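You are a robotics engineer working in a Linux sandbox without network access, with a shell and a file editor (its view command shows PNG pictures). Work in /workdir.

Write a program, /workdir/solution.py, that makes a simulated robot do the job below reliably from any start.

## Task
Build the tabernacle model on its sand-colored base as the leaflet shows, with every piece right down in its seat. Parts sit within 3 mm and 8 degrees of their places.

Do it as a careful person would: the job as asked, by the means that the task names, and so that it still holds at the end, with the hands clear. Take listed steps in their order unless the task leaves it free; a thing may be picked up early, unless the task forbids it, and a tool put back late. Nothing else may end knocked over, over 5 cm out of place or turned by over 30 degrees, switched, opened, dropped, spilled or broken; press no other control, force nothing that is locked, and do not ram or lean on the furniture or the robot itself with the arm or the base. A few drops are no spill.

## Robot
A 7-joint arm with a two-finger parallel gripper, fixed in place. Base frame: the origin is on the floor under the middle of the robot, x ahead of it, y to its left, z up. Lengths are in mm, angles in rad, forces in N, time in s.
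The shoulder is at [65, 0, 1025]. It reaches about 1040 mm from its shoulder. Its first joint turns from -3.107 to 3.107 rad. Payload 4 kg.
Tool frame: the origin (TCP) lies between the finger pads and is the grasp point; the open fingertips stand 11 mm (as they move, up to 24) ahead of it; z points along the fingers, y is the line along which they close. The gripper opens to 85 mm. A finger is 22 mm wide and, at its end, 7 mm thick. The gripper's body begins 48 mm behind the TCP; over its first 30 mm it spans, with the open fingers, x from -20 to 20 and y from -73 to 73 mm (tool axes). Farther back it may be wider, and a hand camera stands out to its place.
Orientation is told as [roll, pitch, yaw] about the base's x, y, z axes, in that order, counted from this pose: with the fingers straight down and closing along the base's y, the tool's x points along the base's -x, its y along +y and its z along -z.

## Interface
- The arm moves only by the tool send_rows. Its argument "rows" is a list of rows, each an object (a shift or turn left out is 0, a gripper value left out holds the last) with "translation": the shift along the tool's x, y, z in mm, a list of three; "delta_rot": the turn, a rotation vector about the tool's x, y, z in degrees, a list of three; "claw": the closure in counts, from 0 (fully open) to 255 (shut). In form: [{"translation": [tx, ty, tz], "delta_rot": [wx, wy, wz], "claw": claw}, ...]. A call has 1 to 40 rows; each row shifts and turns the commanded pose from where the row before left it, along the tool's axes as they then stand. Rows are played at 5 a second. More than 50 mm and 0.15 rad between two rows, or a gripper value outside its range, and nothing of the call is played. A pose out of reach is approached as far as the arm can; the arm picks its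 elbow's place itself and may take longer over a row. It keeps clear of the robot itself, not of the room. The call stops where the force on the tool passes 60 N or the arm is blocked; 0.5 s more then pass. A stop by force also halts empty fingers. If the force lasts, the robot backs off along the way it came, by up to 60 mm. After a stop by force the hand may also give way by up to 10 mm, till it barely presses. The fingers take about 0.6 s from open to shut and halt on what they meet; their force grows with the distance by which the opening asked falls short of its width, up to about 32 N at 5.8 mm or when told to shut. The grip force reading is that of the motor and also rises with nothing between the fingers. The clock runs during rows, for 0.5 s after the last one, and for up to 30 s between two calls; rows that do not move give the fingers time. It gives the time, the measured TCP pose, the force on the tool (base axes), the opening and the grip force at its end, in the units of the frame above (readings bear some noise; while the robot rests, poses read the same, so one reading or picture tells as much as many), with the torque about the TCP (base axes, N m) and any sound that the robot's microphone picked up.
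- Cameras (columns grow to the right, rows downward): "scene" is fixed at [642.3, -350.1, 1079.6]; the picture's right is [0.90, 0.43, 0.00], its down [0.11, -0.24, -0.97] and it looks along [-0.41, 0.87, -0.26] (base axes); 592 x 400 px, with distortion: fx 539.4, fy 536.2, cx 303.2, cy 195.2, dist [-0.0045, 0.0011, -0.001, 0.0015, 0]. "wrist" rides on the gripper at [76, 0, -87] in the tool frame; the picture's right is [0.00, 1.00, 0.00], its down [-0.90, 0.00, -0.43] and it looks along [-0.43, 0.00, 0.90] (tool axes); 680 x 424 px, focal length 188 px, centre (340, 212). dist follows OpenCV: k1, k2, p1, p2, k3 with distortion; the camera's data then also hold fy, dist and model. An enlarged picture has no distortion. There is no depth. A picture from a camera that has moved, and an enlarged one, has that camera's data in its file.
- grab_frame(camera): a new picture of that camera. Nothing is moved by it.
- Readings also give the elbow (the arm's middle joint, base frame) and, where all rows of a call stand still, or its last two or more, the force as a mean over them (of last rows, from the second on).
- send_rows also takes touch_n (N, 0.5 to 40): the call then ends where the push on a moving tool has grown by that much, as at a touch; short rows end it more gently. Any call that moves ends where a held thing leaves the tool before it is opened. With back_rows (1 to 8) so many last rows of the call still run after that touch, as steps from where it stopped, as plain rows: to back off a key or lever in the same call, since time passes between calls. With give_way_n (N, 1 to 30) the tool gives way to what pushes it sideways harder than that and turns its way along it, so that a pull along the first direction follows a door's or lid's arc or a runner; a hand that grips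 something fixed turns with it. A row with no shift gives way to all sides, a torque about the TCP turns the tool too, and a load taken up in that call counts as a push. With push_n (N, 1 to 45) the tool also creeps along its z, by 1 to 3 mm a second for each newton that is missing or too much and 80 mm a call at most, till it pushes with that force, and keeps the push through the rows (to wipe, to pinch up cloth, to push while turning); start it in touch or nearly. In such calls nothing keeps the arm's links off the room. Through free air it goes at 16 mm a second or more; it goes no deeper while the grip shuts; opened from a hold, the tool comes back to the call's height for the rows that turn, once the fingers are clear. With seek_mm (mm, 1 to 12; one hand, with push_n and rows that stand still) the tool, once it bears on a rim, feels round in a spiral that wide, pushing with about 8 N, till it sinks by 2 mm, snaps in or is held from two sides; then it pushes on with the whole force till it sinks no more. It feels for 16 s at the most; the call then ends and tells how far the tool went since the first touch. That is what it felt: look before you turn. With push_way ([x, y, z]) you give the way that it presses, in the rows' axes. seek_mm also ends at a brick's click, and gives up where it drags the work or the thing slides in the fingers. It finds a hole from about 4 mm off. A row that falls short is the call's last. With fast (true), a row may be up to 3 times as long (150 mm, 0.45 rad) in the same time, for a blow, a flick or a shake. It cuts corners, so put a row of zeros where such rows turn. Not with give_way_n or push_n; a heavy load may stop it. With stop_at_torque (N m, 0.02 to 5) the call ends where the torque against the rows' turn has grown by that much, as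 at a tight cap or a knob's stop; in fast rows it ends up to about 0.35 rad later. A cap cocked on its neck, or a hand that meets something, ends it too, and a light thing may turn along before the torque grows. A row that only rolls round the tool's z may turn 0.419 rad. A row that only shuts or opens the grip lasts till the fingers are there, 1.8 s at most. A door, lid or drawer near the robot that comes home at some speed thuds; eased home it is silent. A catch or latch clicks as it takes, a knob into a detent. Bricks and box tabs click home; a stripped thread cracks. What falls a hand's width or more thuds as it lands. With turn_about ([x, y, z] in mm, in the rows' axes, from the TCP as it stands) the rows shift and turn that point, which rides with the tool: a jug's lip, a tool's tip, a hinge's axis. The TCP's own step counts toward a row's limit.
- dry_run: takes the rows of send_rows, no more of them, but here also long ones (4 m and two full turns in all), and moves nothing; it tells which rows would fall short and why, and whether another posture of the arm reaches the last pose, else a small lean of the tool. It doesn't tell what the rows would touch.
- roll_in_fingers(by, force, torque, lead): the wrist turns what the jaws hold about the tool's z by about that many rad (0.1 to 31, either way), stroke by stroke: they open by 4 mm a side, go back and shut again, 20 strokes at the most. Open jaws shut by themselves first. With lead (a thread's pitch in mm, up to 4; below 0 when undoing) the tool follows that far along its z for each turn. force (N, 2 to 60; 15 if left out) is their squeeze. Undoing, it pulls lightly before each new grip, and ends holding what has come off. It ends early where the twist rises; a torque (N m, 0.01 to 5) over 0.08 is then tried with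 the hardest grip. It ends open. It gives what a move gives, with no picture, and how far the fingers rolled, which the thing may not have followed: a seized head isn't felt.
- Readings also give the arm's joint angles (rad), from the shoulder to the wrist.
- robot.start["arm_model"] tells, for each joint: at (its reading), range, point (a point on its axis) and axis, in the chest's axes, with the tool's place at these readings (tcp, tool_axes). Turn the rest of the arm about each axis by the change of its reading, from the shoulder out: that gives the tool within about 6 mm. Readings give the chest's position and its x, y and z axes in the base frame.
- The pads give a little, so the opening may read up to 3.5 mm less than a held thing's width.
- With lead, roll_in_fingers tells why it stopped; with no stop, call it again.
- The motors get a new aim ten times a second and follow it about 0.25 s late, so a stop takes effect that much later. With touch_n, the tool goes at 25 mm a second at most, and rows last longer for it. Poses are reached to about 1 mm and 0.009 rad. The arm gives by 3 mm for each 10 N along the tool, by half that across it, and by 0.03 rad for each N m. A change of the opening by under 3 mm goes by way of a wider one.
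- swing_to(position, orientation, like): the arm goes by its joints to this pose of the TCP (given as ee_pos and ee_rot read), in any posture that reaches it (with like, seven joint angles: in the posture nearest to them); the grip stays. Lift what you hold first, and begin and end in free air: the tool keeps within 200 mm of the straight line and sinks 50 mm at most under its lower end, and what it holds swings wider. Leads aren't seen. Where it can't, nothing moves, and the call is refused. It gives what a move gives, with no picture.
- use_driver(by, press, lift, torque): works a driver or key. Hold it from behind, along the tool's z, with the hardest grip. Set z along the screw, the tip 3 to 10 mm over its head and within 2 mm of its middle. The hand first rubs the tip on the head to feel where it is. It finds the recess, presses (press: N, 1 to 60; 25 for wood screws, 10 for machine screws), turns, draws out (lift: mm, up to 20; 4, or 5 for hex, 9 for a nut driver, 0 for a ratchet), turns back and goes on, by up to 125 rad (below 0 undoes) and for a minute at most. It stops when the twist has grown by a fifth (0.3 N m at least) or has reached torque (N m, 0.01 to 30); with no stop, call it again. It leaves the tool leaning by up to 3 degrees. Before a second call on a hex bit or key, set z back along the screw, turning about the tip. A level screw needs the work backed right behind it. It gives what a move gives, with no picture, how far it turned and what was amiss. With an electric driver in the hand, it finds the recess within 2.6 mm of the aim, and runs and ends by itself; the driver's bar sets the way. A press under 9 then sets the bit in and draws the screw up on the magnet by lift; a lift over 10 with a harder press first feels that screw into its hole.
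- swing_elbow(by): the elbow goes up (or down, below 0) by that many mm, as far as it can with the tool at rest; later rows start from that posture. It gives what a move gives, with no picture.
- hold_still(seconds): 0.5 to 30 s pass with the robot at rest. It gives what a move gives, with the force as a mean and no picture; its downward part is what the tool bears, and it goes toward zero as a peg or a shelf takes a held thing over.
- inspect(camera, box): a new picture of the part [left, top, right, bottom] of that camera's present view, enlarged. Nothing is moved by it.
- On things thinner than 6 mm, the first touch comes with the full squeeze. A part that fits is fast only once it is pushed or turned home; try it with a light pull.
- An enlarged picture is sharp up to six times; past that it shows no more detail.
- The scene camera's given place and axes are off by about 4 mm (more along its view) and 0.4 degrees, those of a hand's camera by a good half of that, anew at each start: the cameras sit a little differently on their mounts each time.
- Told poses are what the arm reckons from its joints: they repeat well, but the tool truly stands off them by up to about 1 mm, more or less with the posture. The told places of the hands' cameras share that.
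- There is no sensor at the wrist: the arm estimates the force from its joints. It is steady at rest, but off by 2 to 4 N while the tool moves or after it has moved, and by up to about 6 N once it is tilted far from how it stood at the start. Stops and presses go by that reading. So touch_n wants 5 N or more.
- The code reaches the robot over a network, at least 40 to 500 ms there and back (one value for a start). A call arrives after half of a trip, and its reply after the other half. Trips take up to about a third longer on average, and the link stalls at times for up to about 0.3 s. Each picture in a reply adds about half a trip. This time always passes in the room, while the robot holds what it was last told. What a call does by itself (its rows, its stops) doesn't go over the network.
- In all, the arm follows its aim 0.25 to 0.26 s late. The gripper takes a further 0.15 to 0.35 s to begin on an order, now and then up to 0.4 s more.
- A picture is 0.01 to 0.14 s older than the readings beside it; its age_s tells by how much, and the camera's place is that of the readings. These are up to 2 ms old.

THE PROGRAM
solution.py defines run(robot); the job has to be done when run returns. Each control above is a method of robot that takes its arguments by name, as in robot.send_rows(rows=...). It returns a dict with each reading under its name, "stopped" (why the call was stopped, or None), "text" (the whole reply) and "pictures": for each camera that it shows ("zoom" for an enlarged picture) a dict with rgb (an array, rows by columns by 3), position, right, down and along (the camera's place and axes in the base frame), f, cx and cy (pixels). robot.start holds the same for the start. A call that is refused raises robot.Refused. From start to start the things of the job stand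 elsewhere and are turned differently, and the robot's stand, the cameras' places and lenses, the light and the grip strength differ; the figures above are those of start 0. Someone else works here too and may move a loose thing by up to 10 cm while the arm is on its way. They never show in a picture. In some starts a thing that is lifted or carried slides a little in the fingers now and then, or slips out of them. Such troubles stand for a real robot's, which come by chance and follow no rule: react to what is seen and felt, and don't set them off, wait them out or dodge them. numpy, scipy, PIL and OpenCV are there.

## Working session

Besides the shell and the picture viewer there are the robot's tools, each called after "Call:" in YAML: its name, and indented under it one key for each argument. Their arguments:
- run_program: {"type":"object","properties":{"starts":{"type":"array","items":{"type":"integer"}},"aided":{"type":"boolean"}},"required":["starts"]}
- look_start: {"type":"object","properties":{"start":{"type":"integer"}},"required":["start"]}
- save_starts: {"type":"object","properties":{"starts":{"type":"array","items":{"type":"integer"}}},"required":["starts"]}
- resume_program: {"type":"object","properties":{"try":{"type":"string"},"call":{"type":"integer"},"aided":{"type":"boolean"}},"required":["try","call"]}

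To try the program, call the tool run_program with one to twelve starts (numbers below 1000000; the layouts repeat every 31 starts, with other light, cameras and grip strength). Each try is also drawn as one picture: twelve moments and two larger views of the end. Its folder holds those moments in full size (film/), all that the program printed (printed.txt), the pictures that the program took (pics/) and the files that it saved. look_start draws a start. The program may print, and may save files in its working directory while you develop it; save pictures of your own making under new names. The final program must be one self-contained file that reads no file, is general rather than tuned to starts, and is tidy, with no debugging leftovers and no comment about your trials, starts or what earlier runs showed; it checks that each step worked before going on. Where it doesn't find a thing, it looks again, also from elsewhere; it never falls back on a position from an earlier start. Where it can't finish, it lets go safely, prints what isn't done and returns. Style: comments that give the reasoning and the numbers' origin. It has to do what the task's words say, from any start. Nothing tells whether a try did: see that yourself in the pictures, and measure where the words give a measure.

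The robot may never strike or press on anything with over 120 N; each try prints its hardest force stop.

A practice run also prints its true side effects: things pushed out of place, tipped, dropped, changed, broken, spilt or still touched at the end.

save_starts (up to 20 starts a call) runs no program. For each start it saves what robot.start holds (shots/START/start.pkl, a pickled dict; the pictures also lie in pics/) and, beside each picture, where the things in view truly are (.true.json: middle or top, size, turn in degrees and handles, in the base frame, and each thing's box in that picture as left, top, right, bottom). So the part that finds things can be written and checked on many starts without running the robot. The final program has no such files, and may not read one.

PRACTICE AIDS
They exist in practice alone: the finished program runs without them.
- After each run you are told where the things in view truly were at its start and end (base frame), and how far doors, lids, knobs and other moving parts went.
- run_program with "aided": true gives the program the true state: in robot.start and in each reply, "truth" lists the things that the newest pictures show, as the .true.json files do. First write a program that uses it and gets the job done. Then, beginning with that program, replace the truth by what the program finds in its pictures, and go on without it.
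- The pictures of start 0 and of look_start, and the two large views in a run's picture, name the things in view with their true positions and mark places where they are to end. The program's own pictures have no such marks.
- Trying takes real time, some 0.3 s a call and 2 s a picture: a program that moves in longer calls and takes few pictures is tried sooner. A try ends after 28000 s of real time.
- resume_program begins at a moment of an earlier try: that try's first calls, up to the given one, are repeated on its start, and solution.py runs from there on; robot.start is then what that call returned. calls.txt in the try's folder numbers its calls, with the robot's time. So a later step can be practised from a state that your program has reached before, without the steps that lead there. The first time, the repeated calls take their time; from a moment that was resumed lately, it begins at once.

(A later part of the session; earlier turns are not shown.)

```bash
cd /workdir && cat src/d_arm.py src/e_plan.py
```

```text
# -------------------------------------------------------------------------------------------------------- the arm

# From the arm's model: the shoulder's place, the two links, and the way from the wrist's centre to the TCP.
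SHOULDER = np.array([60.0, 0, 1025])
UPPER_ARM, FOREARM, WRIST_BACK = 420.8, 314.3, 309.5
REACH = 727             # of the wrist's centre; 8 mm short of a straight elbow
TOUCH = 7               # N; the force reading is off by up to 4 N in motion


def pointing(yaw, tilt=0.0):
    """The tool pointing down. A tilt above zero turns it about the closing line so that the camera rises."""
    return pose(turn=Z * yaw) @ pose(turn=Y * tilt) @ DOWN


def azimuth(point):
    return np.arctan2(point[1] - SHOULDER[1], point[0] - SHOULDER[0])


def slant_of(tool):
    return 180 - tilt_of(tool)


def wrist_centre(tool):
    """From the shoulder."""
    return apply(tool, -WRIST_BACK * Z) - SHOULDER


def within_reach(T, pivot):
    """The tool pose, leant about a point of the tool just as far as it takes for the arm to reach it."""
    if norm(wrist_centre(T)) <= REACH:
        return T
    point = apply(T, pivot)
    to_wrist, to_shoulder = apply(T, -WRIST_BACK * Z) - point, SHOULDER - point
    a, b = norm(to_wrist), norm(to_shoulder)
    excess = np.arccos(np.clip(to_wrist @ to_shoulder / (a * b), -1, 1)) - \
        np.arccos(np.clip((a * a + b * b - REACH ** 2) / (2 * a * b), -1, 1))
    return turned_about(point, unit(np.cross(to_wrist, to_shoulder)) * excess) @ T


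def wrist_joints(T):
    """The wrist's bend and the last joint's angle at this tool pose, with the elbow up."""
    wrist = wrist_centre(T)
    side = unit(np.cross(Z, wrist))
    corner = np.arccos(np.clip((FOREARM ** 2 + wrist @ wrist - UPPER_ARM ** 2) / (2 * FOREARM * norm(wrist)), -1, 1))
    forearm = apply(pose(turn=side * corner), unit(wrist))
    hinge = np.cross(forearm, T[:3, 2])
    hinge = hinge if hinge @ side >= 0 else -hinge
    return np.arccos(np.clip(forearm @ T[:3, 2], -1, 1)), np.arctan2(hinge @ T[:3, 0], -hinge @ T[:3, 1])


def split(T):
    """A tool pose's lean from the vertical, as a rotation vector, and the yaw that is left."""
    lean = turn_onto(-Z, T[:3, 2])
    return lean, heading(pose(turn=-lean) @ T @ DOWN)


def turning(A, B, pivot):
    """How the tool turns from pose A to pose B without taking the last joint through its stop.

    Gives its attitude as a function of the share of the way, the change of yaw, and the change of lean.
    """
    (lean_a, yaw_a), (lean_b, yaw_b) = split(A), split(B)
    swing = wrapped(azimuth(apply(B, pivot)) - azimuth(apply(A, pivot)))
    joint_turn = wrist_joints(B)[1] - wrist_joints(A)[1]
    turn = swing + joint_turn + wrapped(yaw_b - yaw_a - swing - joint_turn)
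    if norm(apply(B - A, pivot)) < 100 and abs(wrapped(turn)) < 0.3:
        turn = wrapped(turn)
    return lambda s: pose(turn=(1 - s) * lean_a + s * lean_b) @ pointing(yaw_a + s * turn), turn, norm(lean_b - lean_a)


def path(A, B, pivot, step):
    """Tool poses from A to B, on which the pivot goes round the shoulder."""
    attitude, turn, lean = turning(A, B, pivot)
    a, b = apply(A, pivot) - SHOULDER, apply(B, pivot) - SHOULDER
    start, swing = np.arctan2(a[1], a[0]), wrapped(np.arctan2(b[1], b[0]) - np.arctan2(a[1], a[0]))
    count = int(np.ceil(max((norm(b - a) + norm(pivot) * lean) / step, np.hypot(turn, lean) / 0.125, 1e-6)))
    poses = []
    for s in np.arange(1, count + 1) / count:
        radius, angle = (1 - s) * norm(a[:2]) + s * norm(b[:2]), start + s * swing
        point = SHOULDER + (radius * np.cos(angle), radius * np.sin(angle), (1 - s) * a[2] + s * b[2])
        poses.append(within_reach(pose(point) @ attitude(s) @ pose(-pivot), pivot))
    return poses


def rows_between(A, B):
    """Rows from one pose to the next: one, or more where it would pass a row's limits of 50 mm and 0.15 rad."""
    turn, shift = turn_between(A, B), apply(inverse(A), B[:3, 3])
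    count = int(max(norm(shift) / 49, norm(turn) / 0.145)) + 1
    return [{'translation': (shift @ pose(turn=turn * i / count)[:3, :3] / count).tolist(),
             'delta_rot': np.degrees(turn / count).tolist()} for i in range(count)]


def claw(width):
    return int(round(np.clip(255 * (1 - width / 85), 0, 255)))


class Arm:
    def __init__(self, robot):
        self.robot, self.lenses = robot, {'wrist': Lens(), 'scene': Lens()}
        self.reading = robot.start
        self.pivot = 20 * Z     # the point of the tool that moves straight: the fingertips, or the held piece's foot

    @property
    def tool(self):
        return pose(self.reading['ee_pos'], Rotation.from_euler('xyz', self.reading['ee_rot']).as_matrix()) @ DOWN

    @property
    def width(self):
        return self.reading['gripper_width']

    def call(self, control, **arguments):
        try:
            reply = getattr(self.robot, control)(**arguments)
        except self.robot.Refused as refusal:
            raise Trouble(f'{control} was refused: {refusal}') from refusal
        self.reading = {**self.reading, **reply}

    def send(self, rows, **options):
        """Plays the rows; tells whether they ran to their end."""
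        for first in range(0, len(rows), 40):
            self.call('send_rows', rows=rows[first:first + 40], **options)
            if self.reading['stopped']:
                return False
        return True

    def reach(self, *targets, step=40, opening=None, settle=3, halts=True, **options):
        """Goes through the poses, from where the tool is measured to be; tells whether it came to the last.

        With halts it waits a row at each, so that the corner isn't cut.
        """
        rows, last = [], self.tool
        for target in targets:
            for T in path(last, target, self.pivot, step):
                rows += rows_between(last, T)
                last = T
            rows += [{}] * halts
        rows += [{}] * (settle - halts)
        if opening is not None:
            rows[0]['claw'] = claw(opening)
        return self.send(rows, **options) and norm(self.tool[:3, 3] - last[:3, 3]) < 8

    def move(self, *targets, **options):
        if not self.reach(*targets, **options):
            raise Trouble(f"the arm didn't arrive ({self.reading['stopped'] or 'it fell short'})")

    def swing(self, target):
        """Goes by the joints, which finds a way round the robot's own body where rows don't."""
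        target = within_reach(target, self.pivot)
        turn = Rotation.from_matrix((target @ DOWN)[:3, :3]).as_euler('xyz')
        self.call('swing_to', position=target[:3, 3].tolist(), orientation=turn.tolist())

    def wiggle(self):
        """Presses down lightly while going round in small circles, which frees a piece that sticks on a chamfer."""
        middle = shifted(self.tool, -1.8 * Z)       # the arm gives by 1.8 mm at 6 N
        foot = apply(middle, self.pivot)
        self.reach(middle, *[shifted(turned_about(foot, Z * rad(0.7) * np.sin(2 * a)) @ middle,
                                     radius * np.array([np.cos(a), np.sin(a), 0]))
                             for radius in (0.7, 1.4) for a in np.arange(10) * np.pi / 5], middle, halts=False)

    def set_opening(self, width):
        self.send([{'claw': claw(width)}, {}, {}])

    def look(self, points=None, zoom=1.0, camera='wrist'):
        """A camera's picture, enlarged up to `zoom` times as long as it still shows all the points."""
        wide, lens = self.robot.start['pictures'][camera], self.lenses[camera]
        size = np.array(wide['rgb'].shape[1::-1])
        middle = size / 2
        if points is not None:
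            told = self.tool @ CAMERA_ON_TOOL if camera == 'wrist' else camera_of(wide)
            local = apply(inverse(told @ lens.mount), np.reshape(points, (-1, 3)))
            uv = np.clip((wide['cx'], wide['cy']) + wide['f'] * local[:, :2] / np.maximum(local[:, 2:], 1), 0, size)
            zoom = max(1, min(zoom, *(size / (np.ptp(uv, axis=0) + 14))))
            middle = np.clip((uv.min(axis=0) + uv.max(axis=0)) / 2, size / zoom / 2, size - size / zoom / 2)
        part = np.round([*(middle - size / zoom / 2), *(middle + size / zoom / 2)]).astype(int)
        self.call('inspect', camera=camera, box=part.tolist())
        picture = self.reading['pictures']['zoom']
        tool = camera_of(picture) @ inverse(CAMERA_ON_TOOL) if camera == 'wrist' else self.tool
        return View.of(picture, lens, tool, self.width)


def viewpoint(point, distance, around=180, tilt=0):
    """The tool pose that shows a point in the clear middle of the picture, 6 degrees off the tool's axis.

    With around = 180 degrees the camera is on the side away from the robot, and the last joint in mid range.
    """
    turn = pointing(azimuth(point) - rad(around), rad(tilt))
    sight = np.array([-np.sin(rad(6)), 0, np.cos(rad(6))])
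    return pose(point) @ turn @ pose(-CAMERA_ON_TOOL[:3, 3] - distance * sight)



# ----------------------------------------------------------------------------------------------- choosing a grip

FOOT_POINT = 5 * Z      # of a piece: halfway down its seat, where it pivots if it is leant
LEAN_LIMIT = 6.0        # degrees; 0.6 mm of play a side over a seat's 10 mm depth allows 6.8
PLAY_TO_TAKE, PLAY_TO_LEAVE = 6.0, 3.5      # between each pad and the piece, before the grip and after it


@dataclass
class Surroundings:
    things: list            # (shape, pose) of all that is known
    table: Table
    failed: list            # tool poses at which something went wrong, so that the next attempt differs

    def room(self, movers):
        return min(gap(movers, self.things), lowest(movers) - self.table.z)

    def crowding(self, movers):
        """A mild cost for coming near the clutter."""
        return sum(ROOM_ENOUGH - shape.distance(apply(inverse(T), self.table.clutter)) for shape, T in movers) / 10


def lowest(things):
    return min((shape.corners @ T[2, :3]).min() + T[2, 3] for shape, T in things)


def hand_at(T, opening):
    return [(fingers(round(opening)), T), (WRIST, T)]


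@dataclass
class Grip:
    width: float
    piece: np.ndarray       # the piece's pose in the tool's frame
    cost: float

    @property
    def pivot(self):
        return apply(self.piece, FOOT_POINT)

    @property
    def centre(self):
        """The point of the piece that lies between the pads."""
        return apply(inverse(self.piece), Z * (fingertips(self.width) - 8))

    def tool_for(self, T):
        return T @ inverse(self.piece)

    def stance(self, T, back=0.0):
        """The tool's pose at a piece that is at T, or drawn back from it: upwards, but along the pads."""
        tool = self.tool_for(T)
        return shifted(within_reach(tool, self.pivot), back * unit(Z - tool[:3, 1] * tool[2, 1]))

    def opening(self, T, play):
        """The opening that leaves this play at both pads, also where the hand has to lean and the piece doesn't."""
        aside = apply(inverse(self.tool_for(T)) @ self.stance(T), Z * fingertips(self.width))[1]
        return min(85, self.width + 2 * (play + abs(aside)))


@functools.lru_cache(None)
def grips_of(kind):
    """The ways to hold an upright piece. Straight down is best; a tilt gains reach, or room beside a neighbour.

    A piece that is held off its middle turns when it slides.
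    """
    grips = []
    for rank, (width, turn, height) in enumerate(kind.grips):
        for slide, tilt in itertools.product(kind.slides, (0, 10, -10, 20, -20, 30, -30, 38, 45, -45)):
            # The pads turn about a point 8 mm behind their ends, and their corners stay above `height`.
            centre = height + 8 * np.cos(rad(tilt)) + 11 * abs(np.sin(rad(tilt)))
            tool = pose(turn=Z * rad(turn)) @ pose((slide, 0, centre)) @ pointing(0, rad(tilt)) @ \
                pose(Z * (8 - fingertips(width)))
            cost = 0.6 * rank + 0.5 * np.sqrt(abs(slide)) + (0.06 if tilt > 0 else -0.12) * tilt
            grips.append(Grip(width, inverse(tool), cost))
    return sorted(grips, key=lambda grip: grip.cost)


@functools.lru_cache(None)
def holds_of(kind):
    """The ways to hold a piece that lies any way up: from all round each closing line.

    The more of the pads bears on it the better, but of a piece that lies flat only their corners get hold.
    """
    spots = [(0, 8, 0), (0, 3, 1), (5, 4, 1.5), (-5, 4, 1.5), (8.5, 2.3, 3), (-8.5, 2.3, 3)]    # across, back, cost
    holds = [replace(grip, cost=grip.cost / 4) for grip in grips_of(kind)]
    for rank, (width, line, centre) in enumerate(kind.holds):
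        for side, angle, (x, back, cost) in itertools.product((1, -1) if line[2] else (1,), range(0, 360, 15), spots):
            tool = pose(centre, turn_onto(Y, side * line)) @ pose(turn=Y * rad(angle)) @ \
                pose((-x, 0, back - fingertips(width)))
            if gap(hand_at(tool, width + 2), [(kind.shape, pose())]) > 0.3:
                holds.append(Grip(width, inverse(tool), cost + 0.5 * rank + 0.05 * abs(centre[0])))
    return holds


def posture_cost(grip, T, table_z):
    """How awkward it is for the arm to grip a piece that is at T; infinite if it can't."""
    wanted = grip.tool_for(T)
    slant = slant_of(wanted)
    if slant > 62 or lowest(hand_at(wanted, grip.width)) < table_z + 0.2:
        return np.inf
    tool = within_reach(wanted, grip.pivot)
    lean = np.degrees(np.arccos(min(1, tool[:3, 2] @ wanted[:3, 2])))
    bend, last_joint = wrist_joints(tool)
    # The last joint stops at 3.05 and the wrist at 2.04; the elbow's swivel, which the arm picks, takes some of that.
    # The elbow's stop keeps the wrist 230 mm from the shoulder.
    if lean > LEAN_LIMIT or abs(last_joint) > 2.65 or bend > 1.85 or norm(wrist_centre(tool)) < 280:
        return np.inf
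    return lean + 4 * max(0.0, lean - 3) + 0.15 * abs(last_joint) + 0.2 * max(0.0, slant - 45) + \
        8 * max(0.0, 0.5 - bend) * (slant > 8) + 6 * max(0.0, bend - 1.5)       # a straight wrist has to spin


def stance_cost(kind, grip, T, play, around, bound):
    """What speaks against the hand standing at a piece that is at T; infinite if it can't, or if over the bound."""
    cost = posture_cost(grip, T, around.table.z)
    if cost >= bound:
        return np.inf
    tool = grip.stance(T)
    slant = slant_of(tool)
    cost += 4 * sum(norm((tool - P)[:3, 3]) < 4 and norm(turn_between(tool, P)) < 0.15 for P in around.failed)
    opening = grip.opening(T, play)
    room = ROOM_ENOUGH
    for back in (0, 15, 35):
        hand = hand_at(grip.stance(T, back), opening)
        room = min(room, around.room(hand))
        if room < 0.5 or (slant > 8 and gap(hand, [(kind.shape, T)]) < 0.5):
            return np.inf
    sights = apply(T, kind.shape.points[::12]) + 15 * Z
    eye = apply(tool, CAMERA_ON_TOOL[:3, 3])
    hidden = np.any([shape.hides(apply(inverse(P), sights), apply(inverse(P), eye)) for shape, P in around.things], 0)
    tightness = 0.08 * max(0.0, 9 - room) ** 2 + 6 * max(0.0, 2 - room)
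    return cost + tightness + 5 * hidden.mean() + around.crowding(hand_at(tool, opening)) * (1 + (slant / 15) ** 2)


def best_stance(kind, grip, T, play, around, bound=np.inf):
    """The least cost among the piece's likenesses at T, and that likeness."""
    best = bound, None
    for like in kind.likenesses(T):
        cost = stance_cost(kind, grip, like, play, around, best[0])
        if cost < best[0]:
            best = cost, like
    return best


@dataclass
class Plan:
    grip: Grip
    start: np.ndarray       # the piece's pose where it is taken
    goal: np.ndarray
    cost: float
    staging: bool = False   # the goal is a place on the table, from which the piece is taken anew


def plan_transfer(kind, start, goal, around):
    """The best grip that suits both ends, or None."""
    best = None
    for grip in grips_of(kind) if tilt_of(start) < 25 else []:
        bound = (best.cost if best else np.inf) - grip.cost
        if bound <= 0:
            break
        taking, at_start = best_stance(kind, grip, start, PLAY_TO_TAKE, around, bound)
        if at_start is not None:
            leaving, at_goal = best_stance(kind, grip, goal, PLAY_TO_LEAVE, around, bound - taking)
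            if at_goal is not None:
                best = Plan(grip, at_start, at_goal, grip.cost + taking + leaving)
    return best


class Relief:
    """A map of how high things stand over the table round a place, each made broader by a margin."""
    cell, size = 3.0, 500

    def __init__(self, around, centre, margin):
        self.origin = centre[:2] - self.cell * self.size / 2
        heights = np.zeros((self.size, self.size), np.float32)
        solids = [apply(T, solid.corners) for shape, T in around.things for solid in shape.solids]
        solids += list(around.table.clutter[:, None] + [(4, 4, 0), (4, -4, 0), (-4, -4, 0), (-4, 4, 0)])
        for points in sorted(solids, key=lambda points: points[:, 2].max()):
            cells = np.int32(np.rint((points[:, 1::-1] - self.origin[::-1]) / self.cell))
            cv2.fillConvexPoly(heights, cv2.convexHull(cells), points[:, 2].max() - around.table.z)
        self.heights = grown(heights, round(margin / self.cell))

    def at(self, points):
        cells = ((points[..., :2] - self.origin) / self.cell + 0.5).astype(int).clip(0, self.size - 1)
        return self.heights[cells[..., 0], cells[..., 1]]


def free_places(near, around, count=2):
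    """Places on the table that are far from all things and from its edge, and where the hand can tilt every way."""
    relief = Relief(around, near, 0)
    places = relief.origin + relief.cell * np.moveaxis(np.indices(relief.heights.shape), 0, -1)
    clear = relief.cell * cv2.distanceTransform(np.uint8(relief.heights == 0), cv2.DIST_L2, 5)
    merit = np.minimum(clear, 90) + 0.6 * np.minimum(around.table.inset(places), 130) - \
        0.15 * abs(norm(places - SHOULDER[:2], axis=-1) - 520) - 0.04 * norm(places - near[:2], axis=-1)
    for _ in range(count):
        place = places.reshape(-1, 2)[merit.argmax()]
        merit[norm(places - place, axis=-1) < 100] = -np.inf
        yield place


def stages_for(kind, near, around):
    """The poses in which a piece can be set down on the table, each with a cost for how easily it would tip."""
    for place, (down, tipping) in itertools.product(free_places(near, around), kind.undersides[:5]):
        for yaw in range(0, 360 // (1 if down[2] > -0.99 else kind.turns or 360), 45):
            T = pose(turn=Z * rad(yaw)) @ pose(turn=turn_onto(down, -Z)) @ pose(-kind.shape.middle)
            T = shifted(T, (*place, around.table.z - lowest([(kind.shape, T)])))
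            if around.room([(kind.shape, shifted(T, Z * ROOM_ENOUGH))]) > 10:
                yield T, 12 / tipping


def plan_regrasp(kind, start, goal, around):
    """For a piece that no grip takes to its goal: the first of up to three moves after which one does; or None.

    Each move sets it down on the table; taken with the hand tilted one way and left with it tilted the other, it
    has made a quarter turn.
    """
    holds, stages = holds_of(kind), list(stages_for(kind, apply(start, kind.shape.middle), around))
    if not stages:
        return None
    grip_costs, tipping = np.array([grip.cost + 10 for grip in holds]), np.array([[cost] for _, cost in stages])

    def stances(T):
        costs, likes = zip(*[best_stance(kind, grip, T, PLAY_TO_TAKE, around) for grip in holds])
        return np.array(costs), likes

    taking, starts = stances(start)
    finals = [plan.cost if plan else np.inf for plan in [plan_transfer(kind, T, goal, around) for T, _ in stages]]
    # The table is mostly free there, so a stage is judged by the arm's posture alone until a plan picks it.
    costs = np.array([[min(posture_cost(grip, like, around.table.z) for like in likes) for grip in holds]
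                      for likes in [kind.likenesses(T) for T, _ in stages]])
    goals = {}
    while True:
        remaining = np.array(finals)
        for _ in range(2):
            onwards = grip_costs + (costs + tipping + remaining[:, None]).min(axis=0)
            remaining = np.minimum(remaining, (costs + onwards).min(axis=1))
        total = taking + grip_costs + costs + tipping + remaining[:, None]
        i, j = np.unravel_index(total.argmin(), total.shape)
        if total[i, j] == np.inf:
            return None
        if i in goals:
            return Plan(holds[j], starts[j], goals[i][j], total[i, j], staging=True)
        costs[i], goals[i] = stances(stages[i][0])


# ---------------------------------------------------------------------------------------------- choosing a route

CLEARANCE = 14          # under a carried piece, which may slide down in the fingers by a centimetre


def low_route(start, end, grip, shape, around):
    """Tool poses that carry a piece from one pose to another, or to over it where it is hemmed in.

    A piece that falls from high up bounces off the table or into the model, so the route goes round things rather
    than over them and keeps from the table's edge. It has two corners and a stretch on which the hand turns; these
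    are drawn by chance, ever closer round the best so far.
    """
    pivot, table = grip.pivot, around.table
    a, b = apply(start, pivot), apply(end, pivot)
    attitude, turn, lean = turning(start, end, pivot)
    attitudes = np.array([attitude(s)[:3, :3] for s in np.linspace(0, 1, 65)])
    body = np.concatenate([thinned(apply(grip.piece, shape.points), 6), thinned(fingers(round(grip.width)).points, 11),
                           thinned(WRIST.points, 25)]) - pivot
    bodies = body @ attitudes.transpose(0, 2, 1)
    close, wide = (Relief(around, a, margin) for margin in (6, 18))
    farthest = max(750, *[norm((p - SHOULDER)[:2]) + 10 for p in (a, b)])       # at 750 the hand leans by 6 degrees

    def course(choice, count):
        """The pivot's places, the shares of the turn, and how many rows each step takes at 10 mm or 0.1 rad a row."""
        corners = np.array([a[:2], choice[0:2], choice[2:4], b[:2]])
        s = np.linspace(0, 3, count)
        places = np.column_stack([np.interp(s, range(4), c) for c in corners.T])
        first, last = np.sort(choice[4:6].clip(0, 2.7))
        shares = ((s - first) / (last + 0.3 - first)).clip(0, 1)
        rows = np.maximum(norm(np.diff(places, axis=0), axis=1) / 10, np.diff(shares) * np.hypot(turn, lean) / 0.1)
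        return places, shares, np.r_[0, rows + 1e-6]

    def heights(relief, places, shares):
        offsets = bodies[np.rint(shares * 64).astype(int)]
        return (relief.at(places[:, None] + offsets[..., :2]) - offsets[..., 2]).max(axis=1) + CLEARANCE

    def cost(choice):
        places, shares, rows = course(choice, 46)
        height = heights(close, places, shares)
        fall = 0.8 * height + 0.2 * heights(wide, places, shares)
        radial = places - SHOULDER[:2]
        joint = wrist_joints(start)[1] + shares * turn - wrapped(np.arctan2(*radial.T[::-1]) - azimuth(a))
        hazard = np.maximum(0, 110 - table.inset(places)) / 25 + np.maximum(0, norm(radial, axis=1) - farthest) + \
            100 * np.maximum(0, abs(joint) - 2.8)
        return (rows + abs(np.gradient(height)) / 12) @ (fall ** 1.5 * (1 + hazard))

    chance = np.random.default_rng(0)
    choices = [np.r_[(2 * a + b)[:2] / 3, (a + 2 * b)[:2] / 3, 0, 3]]
    rated = []
    for spread in (1, 1, 0.6, 0.4, 0.25, 0.15, 0.1):
        rated = sorted(rated + [(cost(choice), choice) for choice in choices], key=lambda r: r[0])[:5]
        choices = [choice + spread * chance.normal(size=6) * (130, 130, 130, 130, 1.5, 1.5) * (chance.random(6) < 0.7)
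                   for _, choice in rated for _ in range(250 // len(rated))]

    places, shares, rows = course(rated[0][1], 900)
    stops = np.searchsorted(np.cumsum(rows), np.linspace(0, rows.sum() - 1e-7, 2 * int(rows.sum()) + 3))
    places, shares = places[stops], shares[stops]
    height = maximum_filter1d(heights(close, places, shares), 5)[::2]       # a row early, as the arm cuts corners
    height[-1] = max(height[-1], b[2] - table.z)
    steps = np.arange(len(height))
    height = (height - 14 * abs(steps[:, None] - steps)).max(axis=1)        # and by 14 mm a row at most
    return [pose((*place, table.z + z)) @ attitude(share) @ pose(-pivot)
            for place, z, share in zip(places[::2], height, shares[::2])]
```

```bash
cd /workdir && sed -n 1,330p src/f_job.py
```

```text
# -------------------------------------------------------------------------------------------------------- the job

TABLE_GUESS = 740.0     # a table's height, to start the search; the true one is measured on the base
HIGH = 115              # of the travelling hand over the table: 15 over the tallest thing, a long wall on its end
LOOK_FROM = 55          # back from the grip pose; from here the fingers don't hide the piece
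HOVER = 5               # of a piece over its seat's mouth, for the last look
FOUND = 0.5             # least rating of a match
WIDTH_TOLERANCE = 2.6   # between the opening read and the piece's width; the pads give a little
MOVES = 14              # for each seat, counting those that fail and those that only turn a piece over
RACK_PITCH = 42         # of the slots for veil, screen and walls
WALL_RACK = Shape(None, [box(120, 304, (0, 16), spacing=3)])
PILLAR_RACK = Shape(None, [box(180, 46, (0, 16), spacing=3)])
BASIN_BLOCK = Shape(None, [lathe([(52, 0), (52, 12)])])
# What to look for in a wide picture, in this order: the cue, its height over the table, and what it may be.
CUES = [('purple', 55, [VEIL]), ('blue', 55, [SCREEN]), ('water', 26, [BASIN]), ('island', 15, FURNITURE),
        ('copper', 22, [BRONZE, FOOT, BASIN]),
        ('gold', 22, [CHEST, COVER, LAMPSTAND, TABLE, INCENSE, PILLAR, SHORT_WALL, LONG_WALL])]


@dataclass(eq=False)
class Piece:
    kind: Kind
    pose: np.ndarray
    shape: Shape            # what shows of it
    astray: bool = False    # it has left its place in the layout
    studied: bool = False   # its pose comes from several sides

    @property
    def middle(self):
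        return apply(self.pose, self.shape.middle)


def corners(shape, T, margin=0.0):
    return apply(T, list(itertools.product(*zip(shape.low - margin, shape.high + margin))))


def misfit(T, goal):
    """How a piece at T is off its goal: sideways and upwards in mm, and its tilt in degrees."""
    off = inverse(goal) @ T
    return norm(apply(off, FOOT_POINT)[:2]), off[2, 3], tilt_of(off)


def sits_right(kind, T, goal):
    """The task allows 3 mm; a tilt of 3 degrees takes a wall's or a pillar's middle 2 mm aside.

    Nothing can be lower than its seat, so a few mm that way are the camera's error.
    """
    aside, up, tilt = misfit(T, goal)
    turn = np.degrees(norm(turn_between(T, kind.nearest_likeness(goal, T))))
    return aside < 2.2 and -6 < up < 3 and turn < 7 and tilt < (3 if kind.shape.high[2] > 60 else 6)


class Builder:
    def __init__(self, robot):
        self.arm = Arm(robot)
        self.seats = leaflet_order()
        self.base = None
        self.table = None
        self.side_view = False      # whether the fixed camera shows the base well enough to measure with
        self.loose = []             # the pieces found and not yet seated
        self.seated = {}            # seat -> its piece's measured pose in the base's frame
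        self.holders = {}           # shape of a rack -> its pose
        self.held = None            # the kind of piece in the fingers
        self.grip = None            # how it sits in them
        self.last_seen = None       # where a piece was before it went missing
        self.stance = None          # the tool pose that the hand was last sent to grip or leave at
        self.failed = []

    # What is known

    @property
    def table_z(self):
        return self.base[2, 3] - BASE_HEIGHT

    def riders(self, but=None):
        return [(seat.kind.seated, T) for seat, T in self.seated.items() if seat is not but]

    def built(self, but=None):
        return [(shape, self.base @ T) for shape, T in self.riders(but)]

    def lying_about(self, but=None):
        return [(p.shape, p.pose) for p in self.loose if p is not but]

    def pieces(self, but=None):
        return self.built(but) + self.lying_about(but)

    def things(self, but=None):
        return [(BASE, self.base), *self.holders.items(), *self.pieces(but)]

    def surroundings(self, but=None):
        return Surroundings(self.things(but), self.table, self.failed)

    def missing(self, kind):
        """Whether a piece of this kind is still to be seated and isn't located."""
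        return sum(s.kind is kind and s not in self.seated for s in self.seats) > sum(p.kind is kind for p in self.loose)

    def goal(self, seat, base=None):
        """Where a piece is to end; one that rests on others follows them, as they have some play in their seats."""
        play = np.mean([self.seated[s][:3, 3] - s.place for s in seat.on], axis=0) * (1, 1, 0) if seat.on else 0 * X
        return (self.base if base is None else base) @ shifted(seat.pose, play.clip(-0.6, 0.6))

    # Getting about with the empty hand

    def raised(self, T):
        """The tool pose, raised so that the hand passes over everything on the table."""
        return shifted(T, Z * max(0, self.table_z + HIGH - lowest(hand_at(T, 0))))

    def travel(self, target, **options):
        start, end = self.raised(self.arm.tool), self.raised(target)
        dip = max(self.raised(T)[2, 3] - T[2, 3] for T in path(start, end, self.arm.pivot, 40))
        self.arm.move(shifted(start, Z * dip), shifted(end, Z * dip), target, settle=2, **options)

    def go_to_view(self, target):
        """Goes to a pose high over the table. The fingers open wide, out of the picture."""
        arm = self.arm
        if self.base is not None:
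            target = self.raised(target)
            if self.raised(arm.tool)[2, 3] > arm.tool[2, 3] + 3:
                arm.move(self.raised(arm.tool), settle=1)
        if not arm.reach(target, opening=85):
            arm.swing(target)
            arm.move(target, opening=85)

    def from_aside(self, points):
        """The fixed camera's view, in a list. It looks from low down, so it tells the heights that the hand's can't."""
        return [self.arm.look(points, 5, 'scene')] if self.side_view else []

    # Finding the base, and the cameras' true places

    def base_guesses(self):
        """Places to look for the base: where the fixed camera suggests it, then all round in front of the robot."""
        view = self.arm.look(camera='scene')
        learn_cast(view, view.lens)
        for _, T in spot_base(view, TABLE_GUESS)[:1]:
            if 300 < norm(T[:2, 3] - SHOULDER[:2]) < 900:
                yield T[:3, 3]
        for angle in rad([45, 0, 85, -45, -85]):
            yield np.array([SHOULDER[0] + 550 * np.cos(angle), 550 * np.sin(angle), TABLE_GUESS + BASE_HEIGHT])

    def sight_base(self, guess):
        """Looks for the base from above a place; gives the view and the base's Fit in it, or None."""
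        for _ in range(2):
            self.go_to_view(viewpoint(guess, 380))
            wide = self.arm.look()
            learn_cast(wide, wide.lens)
            spots = spot_base(wide, guess[2] - BASE_HEIGHT, self.holders.items())
            if not spots or spots[0][0] < (0.4 if self.seated else 0.7):
                return None
            T = spots[0][1]
            view = self.arm.look(corners(BASE, T, 15), 4)
            fit = max((fit_base(view, T @ pose(turn=Z * turn), 14, (10, 10, 20, 1, 1, 4), self.riders())
                       for turn in (0, np.pi)), key=lambda fit: fit.support)
            if fit.support > (0.45 if self.seated else 0.6) and fit.count > 100:    # the pieces shade its rims
                return view, fit
            guess = np.r_[T[:2, 3], guess[2]]
        return None

    def find_base(self):
        first = next(filter(None, map(self.sight_base, self.base_guesses())), None)
        if first is None:
            raise Trouble("the base isn't in sight")
        self.base = first[1].pose
        sightings = [(first[0], self.base)]
        # Opposite yaws tell the camera's offset across the tool, different tilts its offset along it.
        for around, tilt in ((90, 22), (90, -12), (270, -12), (270, 22)):
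            self.go_to_view(viewpoint(self.base[:3, 3], 270, around, tilt))
            view = self.arm.look(corners(BASE, self.base), 3)
            fit = fit_base(view, self.base, 16, (10, 10, 10, 1.5, 1.5, 3))
            if fit.support > 0.6:
                sightings.append((view, fit.pose))
        self.base, disagreement = calibrate(sightings, self.arm.lenses['wrist'])
        if len(sightings) < 4 or disagreement > 2:
            raise Trouble("the views of the base don't agree")
        self.side_view = register(self.arm.look(corners(BASE, self.base, 20), 4, 'scene'), self.base)

    def note_base(self, T):
        self.base = pose((*T[:2, 3], self.base[2, 3]), Z * heading(T))

    def see_base(self, view, others=()):
        """The base's pose in a close view. A piece seen with it then shares the errors of the arm's reckoning.

        The base lies loose, and a piece on its way in may push it by some mm.
        """
        hiding = self.riders(), [*self.lying_about(), *others]
        fit = fit_base(view, self.base, 0, (1.5, 1.5, 0.7, 0.15, 0.15, 0.5), *hiding)
        if fit.count < 40:      # the hand and the pieces hide nearly all of it
            return fit.pose if fit.support > 0.7 else self.base
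        if fit.support < 0.7:
            pushed = fit_base(view, self.base, 9, (2, 2, 0.7, 0.15, 0.15, 1), *hiding)
            fit = pushed if pushed.support > fit.support + 0.04 else fit
        if fit.support < 0.35:
            raise Trouble("the base isn't where it was")
        self.note_base(fit.pose)
        return fit.pose

    def relocate_base(self):
        """Looks at the whole base where it was; if it isn't plainly there, seeks it afresh."""
        self.go_to_view(viewpoint(self.base[:3, 3], 380))
        fit = fit_base(self.arm.look(corners(BASE, self.base, 15), 4), self.base, 14, (3, 3, 0.7, 0.15, 0.15, 2),
                       self.riders(), self.lying_about())
        sighting = self.sight_base(self.base[:3, 3]) if fit.support < 0.6 else None
        if sighting and sighting[1].support > fit.support + 0.05:
            fit = sighting[1]
        if fit.support < 0.35:
            raise Trouble("the base isn't in sight")
        self.note_base(fit.pose)

    # Finding the pieces

    def identify(self, view, spot, kinds):
        """The upright piece that best explains a spot, or None."""
        rated = []
        for kind in kinds:
            floor = self.table_z + kind.rest
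            place = (*view.at_height(view.pixels(spot), floor + kind.laid_out.middle[2])[:2], floor)
            reach = 14 + 0.45 * kind.laid_out.radius
            rated.append((*match(view, kind.laid_out, upright_poses(kind, place), reach, self.pieces()), kind))
        score, T, kind = max(rated, key=lambda r: r[0])
        return Piece(kind, T, kind.laid_out) if score > FOUND else None

    def add(self, piece):
        """Notes a piece of the layout, and its holder.

        Veil and screen give the line of their rack, in which the walls follow at the same pitch.
        """
        self.loose.append(piece)
        curtains = [p.pose for kind in (VEIL, SCREEN) for p in self.loose if p.kind is kind]
        pillars = np.array([p.pose[:3, 3] for p in self.loose if p.kind is PILLAR])
        if piece.kind in (VEIL, SCREEN) and len(curtains) == 2:
            pitch = curtains[1][:3, 3] - curtains[0][:3, 3]
            if abs(norm(pitch) - RACK_PITCH) < 4:
                way = unit(sum(T[:3, 1] * np.sign(T[:3, 1] @ pitch) for T in curtains) + unit(pitch))
                slots = [pose(curtains[1][:3, 3] + way * RACK_PITCH * i, Z * np.arctan2(-way[0], way[1]))
                         for i in range(1, 6)]
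                self.loose = [p for p in self.loose if p.kind not in (SHORT_WALL, LONG_WALL)]
                self.loose += [Piece(kind, T, kind.laid_out) for kind, T in zip([SHORT_WALL] + [LONG_WALL] * 4, slots)]
                self.holders[WALL_RACK] = shifted(slots[1], -Z * LONG_WALL.rest)
        elif piece.kind is PILLAR and len(pillars) == 4:
            way = np.linalg.svd(pillars - pillars.mean(axis=0))[2][0]
            self.holders[PILLAR_RACK] = pose(pillars.mean(axis=0) - Z * PILLAR.rest, Z * np.arctan2(way[1], way[0]))
        elif piece.kind is BASIN:
            self.holders[BASIN_BLOCK] = pose(piece.pose[:3, 3] - Z * BASIN.rest)

    def overviews(self, *first):
        """Wide pictures of the table from one side after another, each with the place that it is aimed at."""
        round_base = [(0, -50, 180), (220, -30, 150), (-220, -30, 210), (0, 70, 270), (0, -130, 90)]
        for place, around in [*[(p, 180) for p in first], *[(apply(self.base, (x, y, 0)), a) for x, y, a in round_base]]:
            place = np.array([*place[:2], self.table_z])
            self.go_to_view(viewpoint(place, 400, around))
            yield self.arm.look(), place

    def survey(self):
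        """Locates the pieces as they are laid out, and maps the table."""
        wides = []
        for wide, centre in self.overviews():
            wides.append(wide)
            close = None
            for cue, height, kinds in CUES:
                spots = find_spots(wide, cue, self.table_z + height, self.pieces())
                for spot in sorted(spots, key=lambda spot: norm(spot - centre))[:20]:
                    sought = list(filter(self.missing, kinds))
                    u, v = np.round(wide.pixels(spot)).astype(int)
                    if sought and norm(spot - centre) < 480 and not grown(wide.draw(self.pieces()), 2)[v, u]:
                        region = spot + np.array(list(both(55, 55, 25)))
                        if close is None or not close.shows(close.pixels(region)).all():
                            close = self.arm.look(region, 4)
                        piece = self.identify(close, spot, sought)
                        if piece:
                            self.add(piece)
            if not any(self.missing(seat.kind) for seat in self.seats):
                break
        self.table = map_table(wides[0], self.things(), self.table_z)

    def study(self, spot, kind):
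        """Looks at a spot from three sides and with the fixed camera; gives the piece of this kind there, or None."""
        region = spot + np.array(list(both(*[kind.shape.radius + 25] * 2, 35)))
        views = []
        for around, tilt in ((90, -15), (180, 25), (270, -15)):
            self.go_to_view(viewpoint(spot, 240, around, tilt))
            views.append(self.arm.look(region, 4))
        score, T, shape = fit_anyhow(views + self.from_aside(region), kind, spot, self.table_z, self.pieces())
        return Piece(kind, T, shape, astray=True, studied=True) if score > FOUND else None

    def seek(self, kind):
        """Seeks a piece that fell, was moved or was overlooked, starting from where one was last seen."""
        near, tried = self.base[:3, 3] if self.last_seen is None else self.last_seen, []
        for wide, _ in self.overviews(near):
            self.loose = [p for p in self.loose if not is_gone(wide, p.shape, p.pose, self.pieces(but=p))]
            spots = [spot for spot in find_spots(wide, kind.shape.colour, self.table_z + 15, self.pieces())
                     if self.table.inset(spot) > -20 and norm((spot - SHOULDER)[:2]) < 850]
            for _ in range(3):
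                spots = [spot for spot in spots if all(norm(spot - other) > 30 for other in tried)]
                if spots:
                    tried.append(min(spots, key=lambda spot: norm(spot - near)))
                    piece = self.study(tried[-1], kind)
                    if piece:
                        self.loose.append(piece)
                        self.table = replace(map_table(wide, self.things(), self.table_z), rim=self.table.rim)
                        return

    def measure(self, piece):
        """Measures a piece afresh from close by; tells whether it is still there."""
        view, others = self.arm.look(corners(piece.shape, piece.pose, 16), 5), self.pieces(but=piece)
        yaws = (0, -5, 5, -12, 12) if piece.kind.turns or tilt_of(piece.pose) > 1 else (0,)
        score, T = match(view, piece.shape, [turned_about(piece.middle, Z * rad(yaw)) @ piece.pose for yaw in yaws],
                         15, others)
        studied, piece.studied = piece.studied, False
        if score > FOUND + 0.08:
            piece.pose = piece.kind.nearest_likeness(T, piece.pose)
            return True
        return studied and not is_gone(view, piece.shape, piece.pose, others)       # it may only glare from here

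    # Moving one piece

    def choose(self, seat):
        """A piece for the seat and the plan for its next move. One that is astray comes first, then the nearest."""
        goal = self.goal(seat)
        pieces = sorted((p for p in self.loose if p.kind is seat.kind),
                        key=lambda p: (not p.astray, norm(p.pose[:2, 3] - SHOULDER[:2])))
        astray = [p for p in pieces if p.astray]
        for planner, some in ((plan_transfer, astray), (plan_regrasp, astray),
                              (plan_transfer, pieces[len(astray):]), (plan_regrasp, pieces[len(astray):])):
            for piece in some:
                plan = planner(seat.kind, piece.pose, goal, self.surroundings(but=piece))
                if plan:
                    return piece, plan
        self.loose = [p for p in self.loose if p not in astray]     # to be sought and measured anew
        raise Trouble('there is no way to grip it' if pieces else "it isn't in sight")
```

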